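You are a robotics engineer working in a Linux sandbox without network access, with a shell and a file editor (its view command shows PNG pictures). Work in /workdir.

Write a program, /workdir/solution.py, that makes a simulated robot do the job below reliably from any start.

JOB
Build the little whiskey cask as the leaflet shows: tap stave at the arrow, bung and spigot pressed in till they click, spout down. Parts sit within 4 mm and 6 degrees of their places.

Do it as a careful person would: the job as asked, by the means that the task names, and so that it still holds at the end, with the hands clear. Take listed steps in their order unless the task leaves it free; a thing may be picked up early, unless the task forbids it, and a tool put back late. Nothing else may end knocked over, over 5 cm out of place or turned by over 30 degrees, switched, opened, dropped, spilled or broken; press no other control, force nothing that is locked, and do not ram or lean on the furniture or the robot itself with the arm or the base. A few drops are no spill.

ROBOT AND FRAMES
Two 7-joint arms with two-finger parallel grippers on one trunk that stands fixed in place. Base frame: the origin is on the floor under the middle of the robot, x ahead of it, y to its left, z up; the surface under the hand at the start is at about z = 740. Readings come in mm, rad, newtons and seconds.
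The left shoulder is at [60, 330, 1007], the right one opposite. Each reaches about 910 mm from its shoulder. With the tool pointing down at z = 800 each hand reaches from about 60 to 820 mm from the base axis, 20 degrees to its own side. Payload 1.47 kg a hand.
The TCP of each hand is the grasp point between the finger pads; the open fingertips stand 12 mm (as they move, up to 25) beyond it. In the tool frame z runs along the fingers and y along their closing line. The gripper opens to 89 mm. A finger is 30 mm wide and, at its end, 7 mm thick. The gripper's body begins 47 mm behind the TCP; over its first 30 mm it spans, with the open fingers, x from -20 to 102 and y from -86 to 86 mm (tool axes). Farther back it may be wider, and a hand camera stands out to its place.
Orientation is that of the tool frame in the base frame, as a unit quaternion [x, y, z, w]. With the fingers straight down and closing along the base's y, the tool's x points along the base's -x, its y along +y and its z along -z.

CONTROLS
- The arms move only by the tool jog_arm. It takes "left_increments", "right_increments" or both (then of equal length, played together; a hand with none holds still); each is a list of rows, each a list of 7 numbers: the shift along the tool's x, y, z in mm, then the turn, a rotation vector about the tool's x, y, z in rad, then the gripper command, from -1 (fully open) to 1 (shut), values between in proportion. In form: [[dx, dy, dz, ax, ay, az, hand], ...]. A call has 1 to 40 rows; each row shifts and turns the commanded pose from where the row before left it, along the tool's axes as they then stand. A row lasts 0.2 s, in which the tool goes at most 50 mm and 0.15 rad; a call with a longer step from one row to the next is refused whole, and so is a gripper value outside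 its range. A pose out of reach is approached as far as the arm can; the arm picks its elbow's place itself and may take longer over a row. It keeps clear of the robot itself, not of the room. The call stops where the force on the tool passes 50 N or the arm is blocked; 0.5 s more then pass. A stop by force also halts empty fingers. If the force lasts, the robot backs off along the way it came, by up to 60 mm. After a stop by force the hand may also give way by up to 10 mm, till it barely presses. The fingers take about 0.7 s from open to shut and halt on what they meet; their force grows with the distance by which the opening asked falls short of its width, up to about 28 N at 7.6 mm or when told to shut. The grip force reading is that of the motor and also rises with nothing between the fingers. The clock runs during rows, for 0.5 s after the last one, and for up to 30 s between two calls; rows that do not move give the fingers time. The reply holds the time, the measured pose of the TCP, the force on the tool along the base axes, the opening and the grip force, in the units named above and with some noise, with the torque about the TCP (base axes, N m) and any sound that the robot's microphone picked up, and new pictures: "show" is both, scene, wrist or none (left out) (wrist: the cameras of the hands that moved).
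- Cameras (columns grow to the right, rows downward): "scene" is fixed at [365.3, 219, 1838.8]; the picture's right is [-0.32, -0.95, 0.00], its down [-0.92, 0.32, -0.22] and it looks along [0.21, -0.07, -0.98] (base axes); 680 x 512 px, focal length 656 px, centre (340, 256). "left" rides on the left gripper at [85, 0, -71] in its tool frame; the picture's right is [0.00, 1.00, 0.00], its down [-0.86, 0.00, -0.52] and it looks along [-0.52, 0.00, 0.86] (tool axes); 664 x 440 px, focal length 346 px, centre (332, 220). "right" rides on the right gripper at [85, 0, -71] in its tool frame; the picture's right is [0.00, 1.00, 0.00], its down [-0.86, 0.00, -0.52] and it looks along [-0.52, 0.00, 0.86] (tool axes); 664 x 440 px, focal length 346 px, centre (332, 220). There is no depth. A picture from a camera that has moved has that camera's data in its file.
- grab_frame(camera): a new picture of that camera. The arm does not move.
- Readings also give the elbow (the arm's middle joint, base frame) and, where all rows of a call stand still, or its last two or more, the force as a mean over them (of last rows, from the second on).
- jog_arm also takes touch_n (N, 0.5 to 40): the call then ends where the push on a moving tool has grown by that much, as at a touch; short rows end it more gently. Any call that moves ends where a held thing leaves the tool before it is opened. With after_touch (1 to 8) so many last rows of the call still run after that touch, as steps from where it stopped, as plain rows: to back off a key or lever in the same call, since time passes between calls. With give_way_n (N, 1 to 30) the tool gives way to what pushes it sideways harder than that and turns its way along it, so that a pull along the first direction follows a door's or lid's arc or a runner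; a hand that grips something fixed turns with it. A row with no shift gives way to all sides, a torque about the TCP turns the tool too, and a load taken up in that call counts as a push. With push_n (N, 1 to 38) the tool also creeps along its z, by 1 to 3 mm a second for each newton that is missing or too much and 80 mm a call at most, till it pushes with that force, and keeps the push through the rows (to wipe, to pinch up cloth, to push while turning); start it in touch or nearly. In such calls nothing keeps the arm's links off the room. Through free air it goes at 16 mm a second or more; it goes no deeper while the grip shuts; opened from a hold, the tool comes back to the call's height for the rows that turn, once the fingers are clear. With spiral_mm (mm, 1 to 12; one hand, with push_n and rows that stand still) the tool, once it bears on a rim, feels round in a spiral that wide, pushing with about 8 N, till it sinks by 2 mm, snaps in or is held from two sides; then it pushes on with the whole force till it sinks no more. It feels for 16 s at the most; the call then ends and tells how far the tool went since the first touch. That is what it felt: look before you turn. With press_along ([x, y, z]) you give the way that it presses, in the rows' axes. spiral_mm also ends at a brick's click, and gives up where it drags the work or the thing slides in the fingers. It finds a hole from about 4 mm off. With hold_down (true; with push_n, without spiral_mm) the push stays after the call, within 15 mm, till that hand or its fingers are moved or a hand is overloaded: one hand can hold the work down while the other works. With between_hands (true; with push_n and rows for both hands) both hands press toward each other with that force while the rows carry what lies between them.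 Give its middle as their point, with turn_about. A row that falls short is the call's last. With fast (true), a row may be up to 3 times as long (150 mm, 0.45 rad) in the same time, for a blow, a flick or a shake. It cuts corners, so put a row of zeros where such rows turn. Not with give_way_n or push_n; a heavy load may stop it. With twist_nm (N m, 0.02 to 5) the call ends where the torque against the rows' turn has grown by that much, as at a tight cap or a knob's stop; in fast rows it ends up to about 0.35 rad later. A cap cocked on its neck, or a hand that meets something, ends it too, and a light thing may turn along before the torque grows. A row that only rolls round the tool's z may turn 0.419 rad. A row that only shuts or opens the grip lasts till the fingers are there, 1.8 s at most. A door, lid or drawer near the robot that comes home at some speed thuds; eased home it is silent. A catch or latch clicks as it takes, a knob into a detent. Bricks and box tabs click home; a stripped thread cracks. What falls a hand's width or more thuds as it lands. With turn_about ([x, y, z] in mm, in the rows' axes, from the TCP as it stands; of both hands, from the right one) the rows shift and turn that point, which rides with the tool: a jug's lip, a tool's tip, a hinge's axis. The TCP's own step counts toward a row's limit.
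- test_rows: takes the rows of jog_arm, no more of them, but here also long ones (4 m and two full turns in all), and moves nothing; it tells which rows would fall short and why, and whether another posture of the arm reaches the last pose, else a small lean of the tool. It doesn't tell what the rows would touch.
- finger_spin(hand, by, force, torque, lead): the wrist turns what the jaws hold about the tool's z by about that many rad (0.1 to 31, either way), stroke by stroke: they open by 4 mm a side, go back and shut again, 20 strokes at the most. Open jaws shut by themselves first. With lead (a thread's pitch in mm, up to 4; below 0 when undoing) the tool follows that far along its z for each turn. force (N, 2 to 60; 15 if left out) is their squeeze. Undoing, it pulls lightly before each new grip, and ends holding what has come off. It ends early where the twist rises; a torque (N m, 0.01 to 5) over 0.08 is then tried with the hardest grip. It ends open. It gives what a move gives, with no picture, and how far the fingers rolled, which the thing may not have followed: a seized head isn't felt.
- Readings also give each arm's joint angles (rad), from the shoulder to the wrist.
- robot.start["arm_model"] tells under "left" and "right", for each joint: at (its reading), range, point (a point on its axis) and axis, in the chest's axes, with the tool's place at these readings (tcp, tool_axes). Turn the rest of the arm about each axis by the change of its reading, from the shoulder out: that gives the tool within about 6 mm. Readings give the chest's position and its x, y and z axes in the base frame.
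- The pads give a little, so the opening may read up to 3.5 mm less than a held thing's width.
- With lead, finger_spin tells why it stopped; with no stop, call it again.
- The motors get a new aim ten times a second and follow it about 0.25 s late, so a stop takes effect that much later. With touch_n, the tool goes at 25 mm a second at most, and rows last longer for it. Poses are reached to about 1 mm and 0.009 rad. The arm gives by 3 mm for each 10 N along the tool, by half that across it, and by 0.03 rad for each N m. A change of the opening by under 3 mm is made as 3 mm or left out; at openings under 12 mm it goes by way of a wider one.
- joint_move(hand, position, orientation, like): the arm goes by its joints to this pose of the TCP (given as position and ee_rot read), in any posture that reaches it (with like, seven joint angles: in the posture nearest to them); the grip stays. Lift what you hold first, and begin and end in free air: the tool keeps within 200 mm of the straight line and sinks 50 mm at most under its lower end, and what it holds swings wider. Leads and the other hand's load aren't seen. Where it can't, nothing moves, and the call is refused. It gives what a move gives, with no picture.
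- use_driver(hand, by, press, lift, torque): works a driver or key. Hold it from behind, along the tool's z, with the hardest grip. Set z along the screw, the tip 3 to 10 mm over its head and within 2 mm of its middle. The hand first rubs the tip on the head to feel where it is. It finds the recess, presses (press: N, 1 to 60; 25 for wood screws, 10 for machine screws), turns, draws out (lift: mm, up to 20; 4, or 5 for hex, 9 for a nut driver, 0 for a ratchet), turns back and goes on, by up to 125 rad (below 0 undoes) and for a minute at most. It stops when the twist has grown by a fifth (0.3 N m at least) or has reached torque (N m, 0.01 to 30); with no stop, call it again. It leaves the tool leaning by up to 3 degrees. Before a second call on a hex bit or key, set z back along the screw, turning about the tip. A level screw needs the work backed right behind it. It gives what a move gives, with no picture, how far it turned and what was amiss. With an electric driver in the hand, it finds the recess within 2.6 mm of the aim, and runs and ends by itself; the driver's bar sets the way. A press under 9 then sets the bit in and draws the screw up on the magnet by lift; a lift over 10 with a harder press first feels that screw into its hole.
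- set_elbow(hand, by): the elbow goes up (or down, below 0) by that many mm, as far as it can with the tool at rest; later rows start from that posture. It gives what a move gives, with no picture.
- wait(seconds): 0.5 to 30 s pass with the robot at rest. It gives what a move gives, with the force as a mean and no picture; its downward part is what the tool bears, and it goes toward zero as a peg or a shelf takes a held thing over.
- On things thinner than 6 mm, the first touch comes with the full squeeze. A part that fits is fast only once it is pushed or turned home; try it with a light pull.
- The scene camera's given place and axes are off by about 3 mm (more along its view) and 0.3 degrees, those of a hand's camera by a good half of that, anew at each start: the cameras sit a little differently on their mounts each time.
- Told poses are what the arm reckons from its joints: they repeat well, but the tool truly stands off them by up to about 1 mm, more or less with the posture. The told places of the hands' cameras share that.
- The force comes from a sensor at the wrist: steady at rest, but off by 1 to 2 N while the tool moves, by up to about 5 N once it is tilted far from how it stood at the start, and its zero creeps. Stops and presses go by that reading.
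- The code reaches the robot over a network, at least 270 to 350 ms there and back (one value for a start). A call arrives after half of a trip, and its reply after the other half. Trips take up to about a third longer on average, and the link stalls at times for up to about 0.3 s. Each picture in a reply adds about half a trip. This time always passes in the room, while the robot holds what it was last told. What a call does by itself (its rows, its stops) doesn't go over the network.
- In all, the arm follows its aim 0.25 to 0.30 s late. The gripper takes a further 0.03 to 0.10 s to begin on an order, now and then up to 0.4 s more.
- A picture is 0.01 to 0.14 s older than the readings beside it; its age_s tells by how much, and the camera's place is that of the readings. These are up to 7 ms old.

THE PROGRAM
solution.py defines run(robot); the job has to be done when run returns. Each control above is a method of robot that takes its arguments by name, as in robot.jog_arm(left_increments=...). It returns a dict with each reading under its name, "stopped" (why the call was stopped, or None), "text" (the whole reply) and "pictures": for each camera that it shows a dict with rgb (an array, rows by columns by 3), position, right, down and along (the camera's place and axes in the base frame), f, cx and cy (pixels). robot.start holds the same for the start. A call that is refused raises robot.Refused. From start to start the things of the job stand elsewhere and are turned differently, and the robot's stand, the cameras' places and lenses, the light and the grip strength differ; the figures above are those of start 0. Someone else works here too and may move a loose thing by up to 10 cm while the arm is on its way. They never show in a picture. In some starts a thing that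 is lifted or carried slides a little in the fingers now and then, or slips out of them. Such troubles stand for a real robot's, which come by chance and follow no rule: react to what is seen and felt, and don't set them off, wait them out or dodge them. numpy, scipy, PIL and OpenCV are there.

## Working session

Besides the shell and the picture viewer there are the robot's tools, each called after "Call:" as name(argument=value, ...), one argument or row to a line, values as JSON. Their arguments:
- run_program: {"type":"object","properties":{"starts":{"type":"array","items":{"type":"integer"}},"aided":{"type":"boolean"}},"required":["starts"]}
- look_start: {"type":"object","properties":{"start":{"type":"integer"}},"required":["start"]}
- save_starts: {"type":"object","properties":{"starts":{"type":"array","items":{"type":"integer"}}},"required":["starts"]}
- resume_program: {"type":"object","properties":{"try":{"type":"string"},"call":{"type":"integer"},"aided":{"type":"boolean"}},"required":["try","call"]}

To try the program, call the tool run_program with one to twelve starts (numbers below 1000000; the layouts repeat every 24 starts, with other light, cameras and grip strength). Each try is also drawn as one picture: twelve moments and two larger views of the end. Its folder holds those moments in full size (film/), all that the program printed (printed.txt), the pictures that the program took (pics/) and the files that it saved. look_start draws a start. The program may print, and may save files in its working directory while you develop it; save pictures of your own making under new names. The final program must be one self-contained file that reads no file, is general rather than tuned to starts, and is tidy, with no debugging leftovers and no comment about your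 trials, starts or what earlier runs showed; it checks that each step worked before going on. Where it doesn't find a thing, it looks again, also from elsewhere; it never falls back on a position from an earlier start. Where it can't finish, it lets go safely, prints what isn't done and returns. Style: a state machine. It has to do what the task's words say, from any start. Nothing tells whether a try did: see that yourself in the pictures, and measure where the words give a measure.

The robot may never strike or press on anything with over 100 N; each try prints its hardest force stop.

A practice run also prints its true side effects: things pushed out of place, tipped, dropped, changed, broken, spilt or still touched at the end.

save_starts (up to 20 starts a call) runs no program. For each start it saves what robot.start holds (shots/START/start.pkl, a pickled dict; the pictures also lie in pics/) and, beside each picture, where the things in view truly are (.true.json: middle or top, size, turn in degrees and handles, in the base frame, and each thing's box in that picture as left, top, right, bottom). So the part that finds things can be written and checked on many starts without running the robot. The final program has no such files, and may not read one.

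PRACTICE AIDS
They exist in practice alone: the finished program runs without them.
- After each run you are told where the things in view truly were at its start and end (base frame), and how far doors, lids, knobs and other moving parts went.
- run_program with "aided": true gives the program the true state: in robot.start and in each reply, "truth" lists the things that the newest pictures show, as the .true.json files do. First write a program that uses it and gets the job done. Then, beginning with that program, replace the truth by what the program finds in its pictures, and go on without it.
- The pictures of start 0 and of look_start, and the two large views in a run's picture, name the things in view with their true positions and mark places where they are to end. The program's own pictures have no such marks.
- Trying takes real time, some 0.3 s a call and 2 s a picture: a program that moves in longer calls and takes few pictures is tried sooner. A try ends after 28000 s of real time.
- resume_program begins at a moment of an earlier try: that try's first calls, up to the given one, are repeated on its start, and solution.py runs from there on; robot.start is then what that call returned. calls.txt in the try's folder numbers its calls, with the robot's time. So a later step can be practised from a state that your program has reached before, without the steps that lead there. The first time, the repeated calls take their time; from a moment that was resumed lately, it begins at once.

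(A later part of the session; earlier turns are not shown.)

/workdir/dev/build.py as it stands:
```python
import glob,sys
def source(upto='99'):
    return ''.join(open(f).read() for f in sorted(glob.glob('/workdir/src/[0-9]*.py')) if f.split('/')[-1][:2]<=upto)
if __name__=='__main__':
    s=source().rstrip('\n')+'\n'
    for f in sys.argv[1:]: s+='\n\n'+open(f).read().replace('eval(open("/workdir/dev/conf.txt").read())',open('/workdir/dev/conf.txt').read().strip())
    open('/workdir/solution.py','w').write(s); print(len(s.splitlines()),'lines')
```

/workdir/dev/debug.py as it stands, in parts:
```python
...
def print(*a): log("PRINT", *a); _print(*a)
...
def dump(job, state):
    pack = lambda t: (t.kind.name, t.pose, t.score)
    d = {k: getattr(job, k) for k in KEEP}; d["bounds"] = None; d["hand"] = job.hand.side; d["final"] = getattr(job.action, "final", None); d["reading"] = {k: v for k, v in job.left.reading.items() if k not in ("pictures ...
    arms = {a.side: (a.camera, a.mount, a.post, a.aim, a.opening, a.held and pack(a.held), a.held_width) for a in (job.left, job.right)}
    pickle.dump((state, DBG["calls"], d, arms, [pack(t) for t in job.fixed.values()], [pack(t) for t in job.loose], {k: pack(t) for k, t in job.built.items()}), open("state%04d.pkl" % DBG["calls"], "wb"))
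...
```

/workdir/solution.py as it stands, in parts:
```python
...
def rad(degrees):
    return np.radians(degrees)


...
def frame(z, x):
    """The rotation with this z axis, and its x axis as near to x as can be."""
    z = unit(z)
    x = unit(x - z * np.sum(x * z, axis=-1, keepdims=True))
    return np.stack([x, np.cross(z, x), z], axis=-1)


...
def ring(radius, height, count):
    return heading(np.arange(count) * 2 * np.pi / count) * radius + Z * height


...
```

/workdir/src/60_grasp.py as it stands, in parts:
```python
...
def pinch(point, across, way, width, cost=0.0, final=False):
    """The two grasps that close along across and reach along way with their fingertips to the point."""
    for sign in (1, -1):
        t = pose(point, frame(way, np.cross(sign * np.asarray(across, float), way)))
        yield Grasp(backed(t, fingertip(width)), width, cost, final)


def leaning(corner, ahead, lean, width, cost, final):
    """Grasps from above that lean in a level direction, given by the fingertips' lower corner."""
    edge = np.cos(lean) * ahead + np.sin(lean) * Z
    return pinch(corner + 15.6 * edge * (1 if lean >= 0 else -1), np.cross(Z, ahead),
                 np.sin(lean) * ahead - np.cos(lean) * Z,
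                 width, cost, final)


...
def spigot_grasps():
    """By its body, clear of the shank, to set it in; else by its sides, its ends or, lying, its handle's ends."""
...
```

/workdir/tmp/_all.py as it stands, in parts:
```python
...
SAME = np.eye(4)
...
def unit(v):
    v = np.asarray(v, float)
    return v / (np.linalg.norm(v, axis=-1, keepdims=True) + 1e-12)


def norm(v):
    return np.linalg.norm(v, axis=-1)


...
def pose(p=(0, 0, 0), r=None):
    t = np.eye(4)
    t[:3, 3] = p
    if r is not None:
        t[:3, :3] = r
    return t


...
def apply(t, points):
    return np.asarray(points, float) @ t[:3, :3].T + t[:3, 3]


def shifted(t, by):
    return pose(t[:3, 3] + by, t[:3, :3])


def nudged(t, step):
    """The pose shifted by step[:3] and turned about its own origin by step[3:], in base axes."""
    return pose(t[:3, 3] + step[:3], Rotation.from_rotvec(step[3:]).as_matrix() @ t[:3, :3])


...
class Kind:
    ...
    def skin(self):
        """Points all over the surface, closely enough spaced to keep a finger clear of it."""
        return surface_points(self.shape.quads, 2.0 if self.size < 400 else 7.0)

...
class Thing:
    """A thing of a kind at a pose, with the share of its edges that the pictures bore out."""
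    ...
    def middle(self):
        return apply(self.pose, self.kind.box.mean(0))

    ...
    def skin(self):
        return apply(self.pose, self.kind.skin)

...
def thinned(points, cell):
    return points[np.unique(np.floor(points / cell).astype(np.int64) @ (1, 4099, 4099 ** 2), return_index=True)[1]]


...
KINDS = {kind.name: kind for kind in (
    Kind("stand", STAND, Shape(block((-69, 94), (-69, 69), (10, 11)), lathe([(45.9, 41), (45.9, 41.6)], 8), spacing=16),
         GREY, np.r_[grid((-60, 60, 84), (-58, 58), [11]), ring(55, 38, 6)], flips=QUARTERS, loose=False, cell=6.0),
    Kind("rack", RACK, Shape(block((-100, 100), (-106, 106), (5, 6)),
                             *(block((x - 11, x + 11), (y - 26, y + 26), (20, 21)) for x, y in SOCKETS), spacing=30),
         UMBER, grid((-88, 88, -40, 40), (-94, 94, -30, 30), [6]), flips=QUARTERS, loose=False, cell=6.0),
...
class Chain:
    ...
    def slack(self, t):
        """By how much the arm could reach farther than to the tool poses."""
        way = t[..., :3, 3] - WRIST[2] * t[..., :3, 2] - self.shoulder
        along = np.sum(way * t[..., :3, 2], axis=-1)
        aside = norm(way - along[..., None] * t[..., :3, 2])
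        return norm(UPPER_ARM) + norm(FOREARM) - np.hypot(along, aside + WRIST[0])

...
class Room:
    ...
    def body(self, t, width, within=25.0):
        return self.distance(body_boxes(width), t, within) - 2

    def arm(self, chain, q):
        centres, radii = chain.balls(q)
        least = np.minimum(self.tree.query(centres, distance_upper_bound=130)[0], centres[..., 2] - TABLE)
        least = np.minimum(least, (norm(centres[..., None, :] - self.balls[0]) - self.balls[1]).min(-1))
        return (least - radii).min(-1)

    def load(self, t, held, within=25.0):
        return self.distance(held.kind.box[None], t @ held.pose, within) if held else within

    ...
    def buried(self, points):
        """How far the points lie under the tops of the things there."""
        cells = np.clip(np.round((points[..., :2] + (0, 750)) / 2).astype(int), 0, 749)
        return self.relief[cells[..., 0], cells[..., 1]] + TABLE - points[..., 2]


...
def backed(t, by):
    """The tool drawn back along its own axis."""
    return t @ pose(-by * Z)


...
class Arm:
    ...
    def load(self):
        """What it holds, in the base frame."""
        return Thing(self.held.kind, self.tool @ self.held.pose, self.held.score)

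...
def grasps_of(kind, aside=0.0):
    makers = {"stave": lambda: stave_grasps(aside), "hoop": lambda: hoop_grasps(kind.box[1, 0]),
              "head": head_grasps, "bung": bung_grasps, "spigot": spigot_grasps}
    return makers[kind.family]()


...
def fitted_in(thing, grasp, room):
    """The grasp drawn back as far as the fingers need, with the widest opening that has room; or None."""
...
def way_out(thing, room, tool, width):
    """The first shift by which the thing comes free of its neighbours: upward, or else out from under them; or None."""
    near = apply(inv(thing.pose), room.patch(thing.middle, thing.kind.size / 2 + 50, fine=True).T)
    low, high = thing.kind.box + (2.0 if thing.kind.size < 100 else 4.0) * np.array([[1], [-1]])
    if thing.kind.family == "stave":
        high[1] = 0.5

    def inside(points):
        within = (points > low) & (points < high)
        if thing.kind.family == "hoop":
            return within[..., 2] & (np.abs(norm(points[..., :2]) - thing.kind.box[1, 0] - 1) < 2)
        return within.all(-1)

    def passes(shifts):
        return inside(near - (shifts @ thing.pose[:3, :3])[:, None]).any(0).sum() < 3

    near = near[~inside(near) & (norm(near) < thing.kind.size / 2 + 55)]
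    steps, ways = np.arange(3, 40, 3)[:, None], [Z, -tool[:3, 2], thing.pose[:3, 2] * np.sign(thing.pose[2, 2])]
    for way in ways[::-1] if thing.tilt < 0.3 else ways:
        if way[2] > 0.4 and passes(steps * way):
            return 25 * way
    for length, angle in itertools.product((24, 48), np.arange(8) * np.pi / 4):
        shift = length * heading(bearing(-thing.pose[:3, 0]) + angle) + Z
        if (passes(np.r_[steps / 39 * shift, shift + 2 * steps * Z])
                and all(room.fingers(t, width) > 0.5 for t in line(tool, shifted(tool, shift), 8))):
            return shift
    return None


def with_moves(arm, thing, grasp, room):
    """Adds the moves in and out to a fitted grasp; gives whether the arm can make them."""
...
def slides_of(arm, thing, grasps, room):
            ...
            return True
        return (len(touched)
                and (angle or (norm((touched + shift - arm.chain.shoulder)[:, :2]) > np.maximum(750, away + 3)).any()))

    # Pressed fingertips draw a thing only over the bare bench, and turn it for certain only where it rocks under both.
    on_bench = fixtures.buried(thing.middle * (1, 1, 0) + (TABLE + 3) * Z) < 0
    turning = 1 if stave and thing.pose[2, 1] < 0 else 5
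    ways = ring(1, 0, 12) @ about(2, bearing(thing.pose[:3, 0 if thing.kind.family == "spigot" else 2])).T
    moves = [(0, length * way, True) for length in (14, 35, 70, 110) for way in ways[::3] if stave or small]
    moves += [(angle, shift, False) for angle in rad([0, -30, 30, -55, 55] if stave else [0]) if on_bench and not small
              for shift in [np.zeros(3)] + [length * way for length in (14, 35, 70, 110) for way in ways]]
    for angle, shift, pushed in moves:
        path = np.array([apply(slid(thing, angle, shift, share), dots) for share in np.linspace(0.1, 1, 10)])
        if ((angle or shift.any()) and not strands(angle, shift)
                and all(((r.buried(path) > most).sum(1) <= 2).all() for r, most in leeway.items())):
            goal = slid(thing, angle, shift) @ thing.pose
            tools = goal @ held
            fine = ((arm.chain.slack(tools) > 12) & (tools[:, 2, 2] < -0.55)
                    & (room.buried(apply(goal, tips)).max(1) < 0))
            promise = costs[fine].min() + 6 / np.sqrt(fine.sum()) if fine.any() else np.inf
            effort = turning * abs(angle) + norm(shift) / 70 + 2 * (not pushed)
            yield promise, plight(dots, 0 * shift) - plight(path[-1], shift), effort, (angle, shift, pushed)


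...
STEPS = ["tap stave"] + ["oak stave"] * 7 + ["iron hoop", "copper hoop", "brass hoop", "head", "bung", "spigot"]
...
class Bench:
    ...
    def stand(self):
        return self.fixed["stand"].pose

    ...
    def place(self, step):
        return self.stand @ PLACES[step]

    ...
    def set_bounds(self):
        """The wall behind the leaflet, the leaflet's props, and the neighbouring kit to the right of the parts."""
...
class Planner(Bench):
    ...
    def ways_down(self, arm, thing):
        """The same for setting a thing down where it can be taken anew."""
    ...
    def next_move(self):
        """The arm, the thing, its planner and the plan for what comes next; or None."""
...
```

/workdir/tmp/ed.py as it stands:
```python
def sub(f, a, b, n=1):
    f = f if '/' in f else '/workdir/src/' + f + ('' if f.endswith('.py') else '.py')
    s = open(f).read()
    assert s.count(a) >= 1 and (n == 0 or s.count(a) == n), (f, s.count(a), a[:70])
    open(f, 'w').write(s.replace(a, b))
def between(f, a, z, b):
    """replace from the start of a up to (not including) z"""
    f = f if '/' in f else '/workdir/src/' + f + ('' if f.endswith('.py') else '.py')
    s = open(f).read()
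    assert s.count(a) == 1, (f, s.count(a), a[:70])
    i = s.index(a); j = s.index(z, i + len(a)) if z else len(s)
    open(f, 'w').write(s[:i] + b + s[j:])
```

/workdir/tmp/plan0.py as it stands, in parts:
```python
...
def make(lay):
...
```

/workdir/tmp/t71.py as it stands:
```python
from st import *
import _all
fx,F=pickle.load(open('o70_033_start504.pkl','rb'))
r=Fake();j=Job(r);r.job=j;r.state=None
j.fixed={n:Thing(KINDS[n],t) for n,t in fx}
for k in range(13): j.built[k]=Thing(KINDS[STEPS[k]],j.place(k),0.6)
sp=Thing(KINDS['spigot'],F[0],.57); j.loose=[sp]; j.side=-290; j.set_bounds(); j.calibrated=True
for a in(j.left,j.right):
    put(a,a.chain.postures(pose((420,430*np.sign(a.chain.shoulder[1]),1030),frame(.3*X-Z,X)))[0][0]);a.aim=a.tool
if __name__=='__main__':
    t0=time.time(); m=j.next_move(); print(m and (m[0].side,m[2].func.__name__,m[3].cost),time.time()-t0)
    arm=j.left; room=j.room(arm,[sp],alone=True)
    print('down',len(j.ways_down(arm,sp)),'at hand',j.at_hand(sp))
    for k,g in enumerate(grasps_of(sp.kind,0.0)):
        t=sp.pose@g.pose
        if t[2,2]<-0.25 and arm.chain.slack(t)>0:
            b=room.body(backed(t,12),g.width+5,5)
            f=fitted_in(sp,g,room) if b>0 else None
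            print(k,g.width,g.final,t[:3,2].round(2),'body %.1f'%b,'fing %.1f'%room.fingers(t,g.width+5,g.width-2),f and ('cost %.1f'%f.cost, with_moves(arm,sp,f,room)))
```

```bash
cd /workdir/tmp && cat ed.py && cp -r ../src src_033 && cp ../solution.py solution_033.py && cat > e70.py <<'EOF'
from ed import *
between('60_grasp','def spigot_grasps():','    for lean, ahead, height in itertools.product(rad([24, 32, 40])','''def spigot_grasps():
    """By its body, clear of the shank, to set it in; else by any two sides that face away from each other."""
    grasps = []
    for lean, back in itertools.product(rad([0, 8, 16, 24, 32]), (0, 6, 12)):
        corner = np.array([-3 - back - 31.2 * np.cos(lean), 0, -6.4])
        grasps += leaning(corner, X, lean, 15.6, back / 10 + lean, True)
    for (x, z), across, width, cost in (((-13.5, 0), Y, 15.6, 1.5), ((-4.8, 0), X, 44.4, 2.5), ((-8, 7), Z, 29.1, 5),
                                        ((-21.4, -0.8), Z, 44.5, 5), ((-15.4, 17.7), X, 21.8, 5), ((9, 0), Z, 8.8, 7),
                                        ((-21.4, -16), X, 8.6, 7)):
        for way, aside in itertools.product(ring(1, 0, 16) @ frame(across, np.roll(across, 1)).T, (0, -9, 9)):
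            point = (x, 0, z) + 6 * way + aside * np.cross(across, way)
            grasps += pinch(point, across, way, width, cost + abs(aside) / 6)
    # Lying, by its handle's ends, so that it can be stood up.
''')
EOF
python3 e70.py && cd .. && grep -n "def spigot_grasps" -A22 src/60_grasp.py; grep -n "^def ring" -A5 src/*.py; cat tmp/lib.py | head -20
```

```text
def sub(f, a, b, n=1):
    f = f if '/' in f else '/workdir/src/' + f + ('' if f.endswith('.py') else '.py')
    s = open(f).read()
    assert s.count(a) >= 1 and (n == 0 or s.count(a) == n), (f, s.count(a), a[:70])
    open(f, 'w').write(s.replace(a, b))
def between(f, a, z, b):
    """replace from the start of a up to (not including) z"""
    f = f if '/' in f else '/workdir/src/' + f + ('' if f.endswith('.py') else '.py')
    s = open(f).read()
    assert s.count(a) == 1, (f, s.count(a), a[:70])
    i = s.index(a); j = s.index(z, i + len(a)) if z else len(s)
    open(f, 'w').write(s[:i] + b + s[j:])
103:def spigot_grasps():
104-    """By its body, clear of the shank, to set it in; else by any two sides that face away from each other."""
105-    grasps = []
106-    for lean, back in itertools.product(rad([0, 8, 16, 24, 32]), (0, 6, 12)):
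107-        corner = np.array([-3 - back - 31.2 * np.cos(lean), 0, -6.4])
108-        grasps += leaning(corner, X, lean, 15.6, back / 10 + lean, True)
109-    for (x, z), across, width, cost in (((-13.5, 0), Y, 15.6, 1.5), ((-4.8, 0), X, 44.4, 2.5), ((-8, 7), Z, 29.1, 5),
110-                                        ((-21.4, -0.8), Z, 44.5, 5), ((-15.4, 17.7), X, 21.8, 5), ((9, 0), Z, 8.8, 7),
111-                                        ((-21.4, -16), X, 8.6, 7)):
112-        for way, aside in itertools.product(ring(1, 0, 16) @ frame(across, np.roll(across, 1)).T, (0, -9, 9)):
113-            point = (x, 0, z) + 6 * way + aside * np.cross(across, way)
114-            grasps += pinch(point, across, way, width, cost + abs(aside) / 6)
115-    # Lying, by its handle's ends, so that it can be stood up.
116-    for lean, ahead, height in itertools.product(rad([24, 32, 40]), (Y, -Y), (9.5, 11.5)):
117-        corner = (-15.4 * X + (6.2 - 31.2 * np.cos(lean)) * ahead
118-                  + (height + 14 * np.tan(lean) - 31.2 * np.sin(lean)) * Z)
119-        grasps += leaning(corner, ahead, lean, 21.8, 2 - lean, False)
120-    return grasps
121-
122-
123-@functools.cache
124-def grasps_of(kind, aside=0.0):
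125-    makers = {"stave": lambda: stave_grasps(aside), "hoop": lambda: hoop_grasps(kind.box[1, 0]),
src/10_shapes.py:82:def ring(radius, height, count):
src/10_shapes.py-83-    return heading(np.arange(count) * 2 * np.pi / count) * radius + Z * height
src/10_shapes.py-84-
src/10_shapes.py-85-
src/10_shapes.py-86-APOTHEM = 42.0
src/10_shapes.py-87-GROOVE_FLOOR = 24.0
import sys,time,pickle,glob
sys.path.insert(0,'/workdir/dev')
import build
open('/workdir/tmp/_all.py','w').write(build.source())
from _all import *
from data import *
np.set_printoptions(precision=2,suppress=True,linewidth=170)
def draw(v,rgb,items,sc=2,gam=0.7,crop=None,screens=None):
    im=cv2.resize((255*(rgb[...,::-1]/255.)**gam).astype(np.uint8),None,fx=sc,fy=sc,interpolation=cv2.INTER_CUBIC);U=[]
    cols=[(0,255,0),(255,0,255),(255,255,0),(0,0,255),(255,0,0),(0,255,255),(255,255,255),(128,255,128)]
    for n,(shape,t) in enumerate(items):
        k,w=v.shown_edges(shape,t,screens);P=apply(t,shape.points[k]);T=shape.tangents[k]@t[:3,:3].T*0.8
        a=(v.project(P-T)+.5)*sc-.5;b=(v.project(P+T)+.5)*sc-.5;U.append(a)
        for p,q in zip(a,b): cv2.line(im,tuple(np.round(p*8).astype(int).tolist()),tuple(np.round(q*8).astype(int).tolist()),cols[n%8],1,cv2.LINE_AA,3)
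    if crop is not None and len(np.concatenate(U)):
        U=np.concatenate(U);lo=np.maximum(U.min(0)-crop,0).astype(int);hi=(U.max(0)+crop).astype(int);im=im[lo[1]:hi[1],lo[0]:hi[0]]
    return im
def shape_fit(make,x0,obs,sig,its=6,slack=FREE):
    """obs: list of (views,t); fits shape parameters with a free pose for each"""
    x=np.array(x0,float);T=[t for _,t in obs]
```

```bash
cd /workdir/tmp && timeout 100 python3 t71.py | head -1; cat > t72.py <<'EOF'
"""dropped small parts: is there a plan?"""
from st import *
name=sys.argv[1]; seed=int(sys.argv[2]); N=int(sys.argv[3]); upto=STEPS.index(name)
rnd=np.random.default_rng(seed)
def settle(room,kind,t):
    pts=kind.dots if kind.size>100 else thinned(kind.skin,3.)
    com=kind.skin.mean(0)
    def drop(t):
        return shifted(t,room.buried(apply(t,pts)).max()*Z)
    t=drop(t)
    for k in range(900):
        s=0.15 if k<500 else 0.04
        c=apply(t,com)
        u=drop(pose(c)@nudged(SAME,np.r_[rnd.normal(size=2)*s*4,0,rnd.normal(size=3)*s])@pose(-c)@t)
        if apply(u,com)[2]<c[2]-0.02: t=u
    return t
for n in range(N):
    lay=rnd.integers(24); j=make(lay); j.loose=[t for t in j.loose if t.kind.name in STEPS[upto+1:] and t.kind.name!=name]
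    for k in range(upto): j.built[k]=Thing(KINDS[STEPS[k]],j.place(k),0.6)
    j.side=0;j.side=min(-290,j.side);j.set_bounds()
    base=rnd.choice(['rack','rack','stand','holder'])
    if base not in j.fixed: continue
    while True:
        p=apply(j.fixed[base].pose,np.r_[rnd.uniform(-1,1,2)*dict(rack=110,stand=100,holder=45)[base],0])
        if norm((p-j.stand[:3,3])[:2])>85: break
    room=j.room(j.left,alone=True,bounded=False)
    th=Thing(KINDS[name],settle(room,KINDS[name],pose(p,Rotation.random(random_state=rnd).as_matrix())),.6)
    if th.kind.round and np.sin(th.tilt)>.25: th.pose=pose(th.pose[:3,3],frame(th.pose[:3,2],np.cross(Z,th.pose[:3,2])))
    j.loose.append(th)
    t0=time.time(); m=j.next_move()
    print(lay,base,th.middle.round(),'x',th.pose[2,:3],m and (m[0].side,m[1].kind.name,m[2].func.__name__,round(m[3].cost,1),getattr(m[3],'width',0),getattr(m[3],'final',None)),'%.0fs'%(time.time()-t0),flush=True)
    if m is None: pickle.dump((lay,name,th.pose),open('fail_%s_%d_%d.pkl'%(name,seed,n),'wb'))
EOF
(timeout 500 python3 t72.py spigot 1 30 > o1.txt 2>&1 &) ; sleep 4; timeout 500 python3 t72.py bung 2 30 > o2.txt 2>&1; sleep 5; cut -c1-150 o1.txt o2.txt | sed 's/np.float64//g'
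```

```text
('left', 'plan_grasp', np.float64(19.781473140605492)) 3.9392786026000977
11 stand [476. 233. 748.] x [-0.01  1.    0.  ] ('left', 'spigot', 'plan_grasp', (15.5), (44.47754215578313), False) 2s
2 rack [624. 319. 754.] x [-0.   -1.   -0.01] None 17s
2 stand [492. 145. 751.] x [-0.33 -0.82 -0.47] ('left', 'spigot', 'plan_grasp', (17.9), (43.499999999913), False) 4s
12 holder [720.  34. 748.] x [-0.   -1.    0.01] None 8s
8 holder [769.  45. 753.] x [0. 1. 0.] None 7s
19 holder [782. 105. 748.] x [-0.02 -1.   -0.05] ('left', 'spigot', 'plan_grasp', (16.0), (44.3999999999112), False) 2s
4 rack [480. 383. 756.] x [-0.25  0.88 -0.4 ] ('left', 'spigot', 'plan_slide', (2.0), 0, None) 13s
11 holder [710. 171. 748.] x [-0.18 -0.98 -0.06] ('left', 'spigot', 'plan_grasp', (16.0), (43.4499999999131), False) 2s
11 rack [729. 413. 769.] x [-0.  1.  0.] ('left', 'spigot', 'plan_grasp', (12.1), (44.39999999991121), False) 4s
5 rack [732. 227. 754.] x [-0. -1. -0.] ('left', 'spigot', 'plan_grasp', (12.2), (44.39999999991121), False) 3s
4 rack [495. 311. 754.] x [-0. -1. -0.] None 9s
20 rack [489. 366. 757.] x [0. 1. 0.] ('left', 'bung', 'plan_grasp', (7.0), (22.558808103885852), False) 3s
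21 rack [673. 203. 760.] x [-0.  0. -1.] ('left', 'spigot', 'plan_grasp', (4.0), (15.599999999968796), False) 4s
7 rack [475. 248. 751.] x [0.   1.   0.01] ('left', 'bung', 'plan_grasp', (7.5), (23.34989880373662), False) 1s
14 stand [711.  56. 750.] x [-0.    0.96  0.29] ('left', 'spigot', 'plan_grasp', (5.4), (15.599999999968796), False) 4s
1 holder [713.  60. 755.] x [ 0.  0. -1.] ('left', 'spigot', 'plan_grasp', (4.7), (15.599999999968798), False) 3s
1 stand [597. -36. 751.] x [-0.  1.  0.] ('left', 'bung', 'plan_grasp', (6.2), (22.558808103885852), np.True_) 2s
16 stand [658.  51. 751.] x [-0.    0.93  0.37] ('left', 'spigot', 'plan_grasp', (4.0), (15.599999999968796), False) 3s
10 stand [514. 185. 750.] x [-0.    0.96  0.29] ('left', 'bung', 'plan_grasp', (6.0), (22.95037556138969), False) 1s
9 rack [539. 238. 751.] x [0. 1. 0.] ('left', 'bung', 'plan_grasp', (6.8), (22.558808103885852), np.True_) 2s
3 stand [557. 144. 751.] x [0.   1.   0.01] ('left', 'bung', 'plan_grasp', (6.5), (28.999999999941995), False) 1s
15 stand [582. 188. 750.] x [0.   0.96 0.29] ('left', 'bung', 'plan_grasp', (3.9), (23.34989880373662), np.True_) 0s
11 rack [538. 447. 750.] x [0.   0.96 0.28] ('left', 'bung', 'plan_grasp', (6.5), (28.999999999941995), False) 1s
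10 holder [679. 130. 755.] x [ 0. -0. -1.] ('left', 'spigot', 'plan_grasp', (4.1), (15.599999999968798), False) 2s
14 stand [706.  55. 751.] x [-0.  1.  0.] ('left', 'spigot', 'plan_grasp', (5.4), (15.599999999968796), False) 3s
9 rack [540. 177. 750.] x [-0.    0.96  0.29] ('left', 'bung', 'plan_grasp', (6.0), (22.950375561389684), np.True_) 1s
7 holder [755.  63. 777.] x [-0.   -0.01 -1.  ] ('left', 'bung', 'plan_grasp', (8.2), (23.34989880373661), False) 3s
12 rack [552. 404. 751.] x [-0.  1.  0.] ('left', 'bung', 'plan_grasp', (5.9), (28.999999999941995), False) 2s
22 holder [748.  39. 756.] x [-0.  1.  0.] ('left', 'spigot', 'plan_grasp', (11.9), (21.799999999956395), False) 3s
7 rack [650. 346. 772.] x [ 0.    0.72 -0.7 ] ('left', 'bung', 'plan_grasp', (7.2), (23.349898803736615), False) 2s
15 holder [671.  86. 755.] x [-0.    0.96  0.29] ('left', 'spigot', 'plan_grasp', (3.8), (15.599999999968798), False) 4s
5 rack [765. 252. 755.] x [-0.    0.89  0.46] ('left', 'bung', 'plan_grasp', (2.8), (22.950375561389688), np.True_) 0s
23 rack [626. 289. 761.] x [ 0.  0. -1.] ('left', 'bung', 'plan_grasp', (10.2), (23.34989880373663), False) 4s
14 holder [745.  95. 760.] x [0. 0. 1.] ('left', 'spigot', 'plan_grasp', (6.0), (21.799999999956405), False) 3s
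17 holder [751.  64. 771.] x [-0.    0.82  0.57] ('right', 'bung', 'plan_grasp', (5.4), (23.349898803736615), np.True_) 0s
4 rack [617. 412. 755.] x [ 0.  0. -1.] ('left', 'bung', 'plan_grasp', (8.6), (22.950375561389702), False) 8s
5 stand [591. -26. 756.] x [-0.    0.92 -0.4 ] ('left', 'bung', 'plan_grasp', (6.9), (28.999999999941995), False) 1s
16 rack [681. 201. 756.] x [0.   0.96 0.29] ('left', 'bung', 'plan_slide', (1.4), 0, None) 2s
7 rack [594. 258. 769.] x [-0.    0.97  0.24] ('left', 'bung', 'plan_grasp', (3.3), (22.950375561389688), np.True_) 1s
3 holder [728.  77. 755.] x [0.   0.94 0.34] ('left', 'bung', 'plan_grasp', (10.4), (21.96633969963432), np.True_) 0s
```

```bash
cd /workdir/tmp && sleep 120; cut -c1-150 o1.txt | sed 's/np.float64//g' | tail -n +12; ls fail_spigot*; cat > t73.py <<'EOF'
from st import *
import collections
def setup(f):
    lay,name,t=pickle.load(open(f,'rb')); upto=STEPS.index(name)
    j=make(lay); j.loose=[t for t in j.loose if t.kind.name in STEPS[upto+1:] and t.kind.name!=name]
    for k in range(upto): j.built[k]=Thing(KINDS[STEPS[k]],j.place(k),0.6)
    j.side=-290;j.set_bounds(); th=Thing(KINDS[name],t,.6); j.loose.append(th); return j,th
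def top(j,th,r=110,sc=2):
    im=np.zeros((2*r*sc,2*r*sc,3),np.uint8)
    P=np.concatenate([np.c_[t.skin,np.full(len(t.skin),t is th)] for t in j.things if t.kind.name!='leaflet']);P=P[np.argsort(P[:,2])]
    for x,y,z,me in P:
        u=int((th.middle[1]+r-y)*sc);v=int((th.middle[0]+r-x)*sc)
        g=int(np.clip(60+(z-740)*6,0,255))
        if 0<=u<len(im) and 0<=v<len(im): cv2.circle(im,(u,v),2,(0,g,255) if me else (g,g,g),-1)
    return im
if __name__=='__main__':
    ims=[]
    for f in sys.argv[1:]:
        j,sp=setup(f); arm=j.left; room=j.room(arm,[sp],alone=True); C=collections.Counter()
        for k,g in enumerate(grasps_of(sp.kind,0.0)):
            t=sp.pose@g.pose
            if t[2,2]<-0.25 and arm.chain.slack(t)>0:
                b=room.body(backed(t,12),g.width+5,5)
                f_=fitted_in(sp,g,room) if b>0 else None
                C[g.width,'body' if b<=0 else 'fit' if not f_ else 'moves' if not with_moves(arm,sp,f_,room) else 'OK']+=1
        print(f,sp.middle.round(),{k:v for k,v in C.items() if k[1] in('moves','OK')},'down',len(j.ways_down(arm,sp)))
        ims.append(top(j,sp))
    while len(ims)%3: ims.append(0*ims[0])
    cv2.imwrite('o.jpg',np.vstack([np.hstack(ims[k:k+3]) for k in range(0,len(ims),3)]))
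EOF
timeout 300 python3 t73.py fail_spigot*
```

```text
13 rack [707. 267. 754.] x [-0.   -1.   -0.01] None 18s
10 holder [742. 129. 754.] x [-0.16 -0.77  0.62] ('left', 'spigot', 'plan_grasp', (9.6), (44.39999999991121), False) 1s
14 stand [566. 156. 751.] x [-0.32 -0.83 -0.46] ('left', 'spigot', 'plan_grasp', (19.6), (8.179086040121962), False) 2s
21 rack [732. 215. 754.] x [-0.    1.   -0.01] ('left', 'spigot', 'plan_grasp', (13.3), (44.3999999999112), False) 3s
13 rack [581. 347. 755.] x [-0.56 -0.48  0.68] ('left', 'spigot', 'plan_grasp', (5.9), (21.799999999956405), False) 2s
19 holder [701. 117. 750.] x [-0.    0.96  0.27] None 5s
9 stand [645. -43. 748.] x [-0.   -1.   -0.01] ('left', 'spigot', 'plan_grasp', (17.1), (29.05508431168606), False) 6s
5 rack [731. 270. 754.] x [ 0.   -1.   -0.01] ('left', 'spigot', 'plan_grasp', (12.3), (44.39999999991121), False) 2s
12 holder [799.  40. 750.] x [ 0.05  0.94 -0.33] None 6s
12 rack [742. 249. 754.] x [ 0.01 -1.   -0.01] ('left', 'spigot', 'plan_grasp', (12.4), (44.39999999991121), False) 3s
2 rack [567. 382. 769.] x [-0.24  0.02 -0.97] ('left', 'spigot', 'plan_any_grasp', (62.9), (15.5999999999688), False) 15s
23 rack [767. 350. 748.] x [-0.   -1.    0.06] ('left', 'spigot', 'plan_any_grasp', (22.6), (42.49999999991501), False) 6s
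2 holder [730. 111. 751.] x [ 0.04 -0.94 -0.35] ('left', 'spigot', 'plan_grasp', (12.6), (44.39999999991121), False) 4s
9 rack [619. 352. 754.] x [-0. -1. -0.] None 24s
11 holder [797. 183. 753.] x [0.23 0.97 0.06] ('left', 'spigot', 'plan_any_grasp', (21.3), (28.809592963383345), False) 5s
23 rack [540. 354. 748.] x [-0.   -1.    0.06] ('left', 'spigot', 'plan_grasp', (14.2), (44.3999999999112), False) 3s
0 stand [622. 176. 748.] x [-0.   -1.   -0.01] ('left', 'spigot', 'plan_grasp', (17.5), (8.500147271326803), False) 1s
4 rack [501. 279. 754.] x [ 0. -1. -0.] ('left', 'spigot', 'plan_grasp', (16.7), (29.05508431168606), False) 3s
fail_spigot_1_1.pkl
fail_spigot_1_11.pkl
fail_spigot_1_12.pkl
fail_spigot_1_17.pkl
fail_spigot_1_20.pkl
fail_spigot_1_25.pkl
fail_spigot_1_3.pkl
fail_spigot_1_4.pkl
fail_spigot_1_1.pkl [624. 319. 754.] {(29.1, 'moves'): 2} down 149
fail_spigot_1_11.pkl [495. 311. 754.] {} down 149
fail_spigot_1_12.pkl [707. 267. 754.] {(44.5, 'moves'): 7, (21.8, 'moves'): 11, (8.6, 'moves'): 2} down 149
fail_spigot_1_17.pkl [701. 117. 750.] {(44.4, 'moves'): 1} down 148
fail_spigot_1_20.pkl [799.  40. 750.] {} down 149
fail_spigot_1_25.pkl [619. 352. 754.] {(44.4, 'moves'): 2} down 149
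fail_spigot_1_3.pkl [720.  34. 748.] {} down 149
fail_spigot_1_4.pkl [769.  45. 753.] {(44.5, 'moves'): 1} down 149
```

View /workdir/tmp/o.jpg

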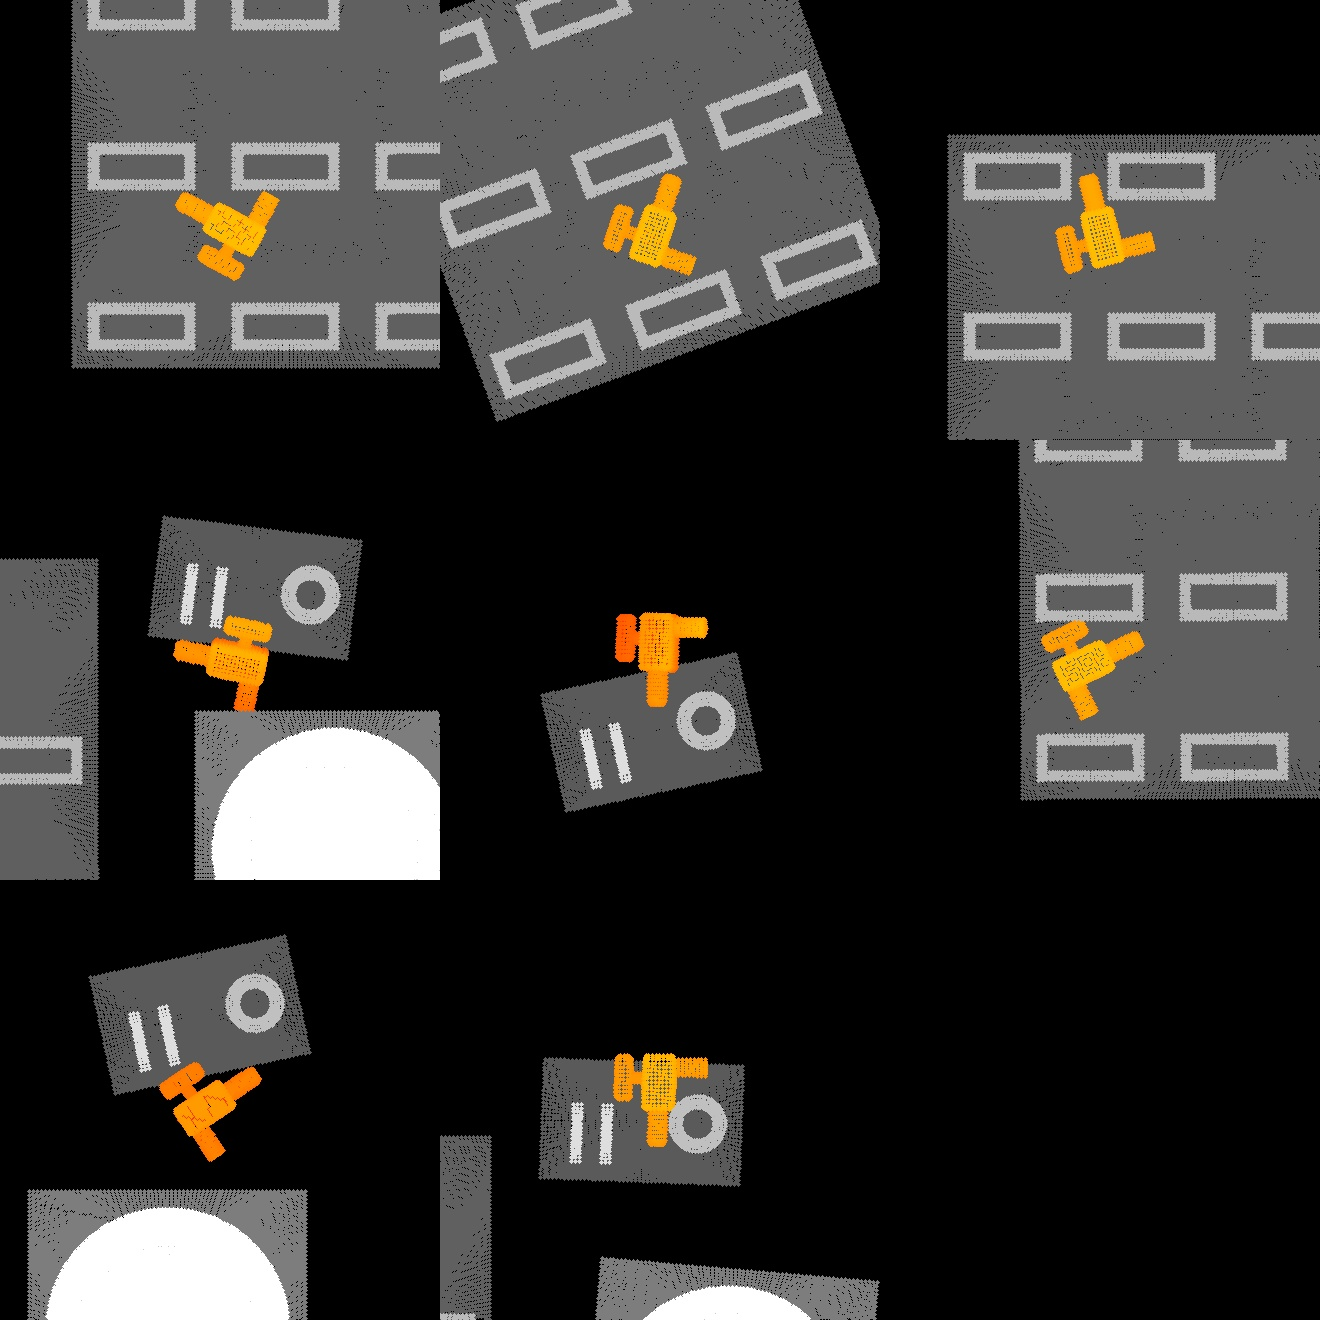

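```bash
cd /workdir/tmp && cat > e71.py <<'EOF'
from ed import *
sub('60_grasp','''            return 25 * way
    for length''','''            return 25 * way
    if thing.kind.size < 100 and np.mean(room.buried(thing.skin) > 2) < 0.08:
        return 25 * Z  # its corners lie beside its neighbours, not under them
    for length''')
sub('60_grasp','''    moves = [(0, length * way, True) for length in (14, 35, 70, 110) for way in ways[::3] if stave or small]
''','''    square = ways[::3]
    if small:
        ways = np.concatenate([ways] + [ring(1, 0, 4) @ other.pose[:3, :3].T for other in fixtures.things])
    moves = [(0, length * way, True) for length in (14, 35, 70, 110) for way in (ways if small else square * stave)]
''')
sub('60_grasp','''            effort = turning * abs(angle) + norm(shift) / 70 + 2 * (not pushed)
''','''            effort = turning * abs(angle) + norm(shift) / 70 + 2 * (not pushed or (square @ unit(shift)).max() < 0.99)
''')
sub('60_grasp','''.T, (0, -9, 9)):''','''.T, (0, -7, 7, -14, 14)):''')
EOF
python3 e71.py; cat > t74.py <<'EOF'
from t73 import *
for f in sys.argv[1:]:
    j,th=setup(f); t0=time.time(); m=j.next_move()
    print(f,m and (m[0].side,m[1].kind.name,m[2].func.__name__,round(float(m[3].cost),1),round(float(getattr(m[3],'width',0)),1),getattr(m[3],'shift',None)),'%.0fs'%(time.time()-t0),flush=True)
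EOF
timeout 500 python3 t74.py fail_spigot*
```

```text
fail_spigot_1_1.pkl ('left', 'spigot', 'plan_slide', 1.8, 0.0, array([  0.3, -14. ,   0. ])) 25s
fail_spigot_1_11.pkl ('left', 'spigot', 'plan_slide', 0.9, 0.0, array([-37.61, 103.37,   0.  ])) 43s
fail_spigot_1_12.pkl ('left', 'spigot', 'plan_grasp', 9.2, 21.8, None) 3s
fail_spigot_1_17.pkl None 28s
fail_spigot_1_20.pkl None 13s
fail_spigot_1_25.pkl ('right', 'spigot', 'plan_any_grasp', 21.1, 44.4, None) 40s
fail_spigot_1_3.pkl ('right', 'spigot', 'plan_any_slide', 2.7, 0.0, array([-2.1 , 34.94,  0.  ])) 37s
fail_spigot_1_4.pkl ('left', 'spigot', 'plan_grasp', 16.3, 44.5, None) 1s
```

```bash
cd /workdir/tmp && cat > e72.py <<'EOF'
from ed import *
sub('60_grasp','''    square = ways[::3]
    if small:
        ways = np.concatenate([ways] + [ring(1, 0, 4) @ other.pose[:3, :3].T for other in fixtures.things])
    moves = [(0, length * way, True) for length in (14, 35, 70, 110) for way in (ways if small else square * stave)]
''','''    square, lanes = ways[::3], [way for other in fixtures.things for way in ring(1, 0, 4) @ other.pose[:3, :3].T]
    pushes = [*ways, *lanes] if small else square if stave else []
    moves = [(0, length * way, True) for length in (14, 35, 70, 110) for way in pushes]
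''')
EOF
python3 e72.py; timeout 200 python3 t74.py fail_spigot_1_1.pkl fail_spigot_1_3.pkl; cd .. && cat dev/conf.txt && python3 dev/build.py dev/debug.py
```

```text
fail_spigot_1_1.pkl ('left', 'spigot', 'plan_slide', 1.8, 0.0, array([  0.3, -14. ,   0. ])) 23s
fail_spigot_1_3.pkl ('right', 'spigot', 'plan_any_slide', 2.7, 0.0, array([-2.1 , 34.94,  0.  ])) 31s
dict()
3142 lines
```

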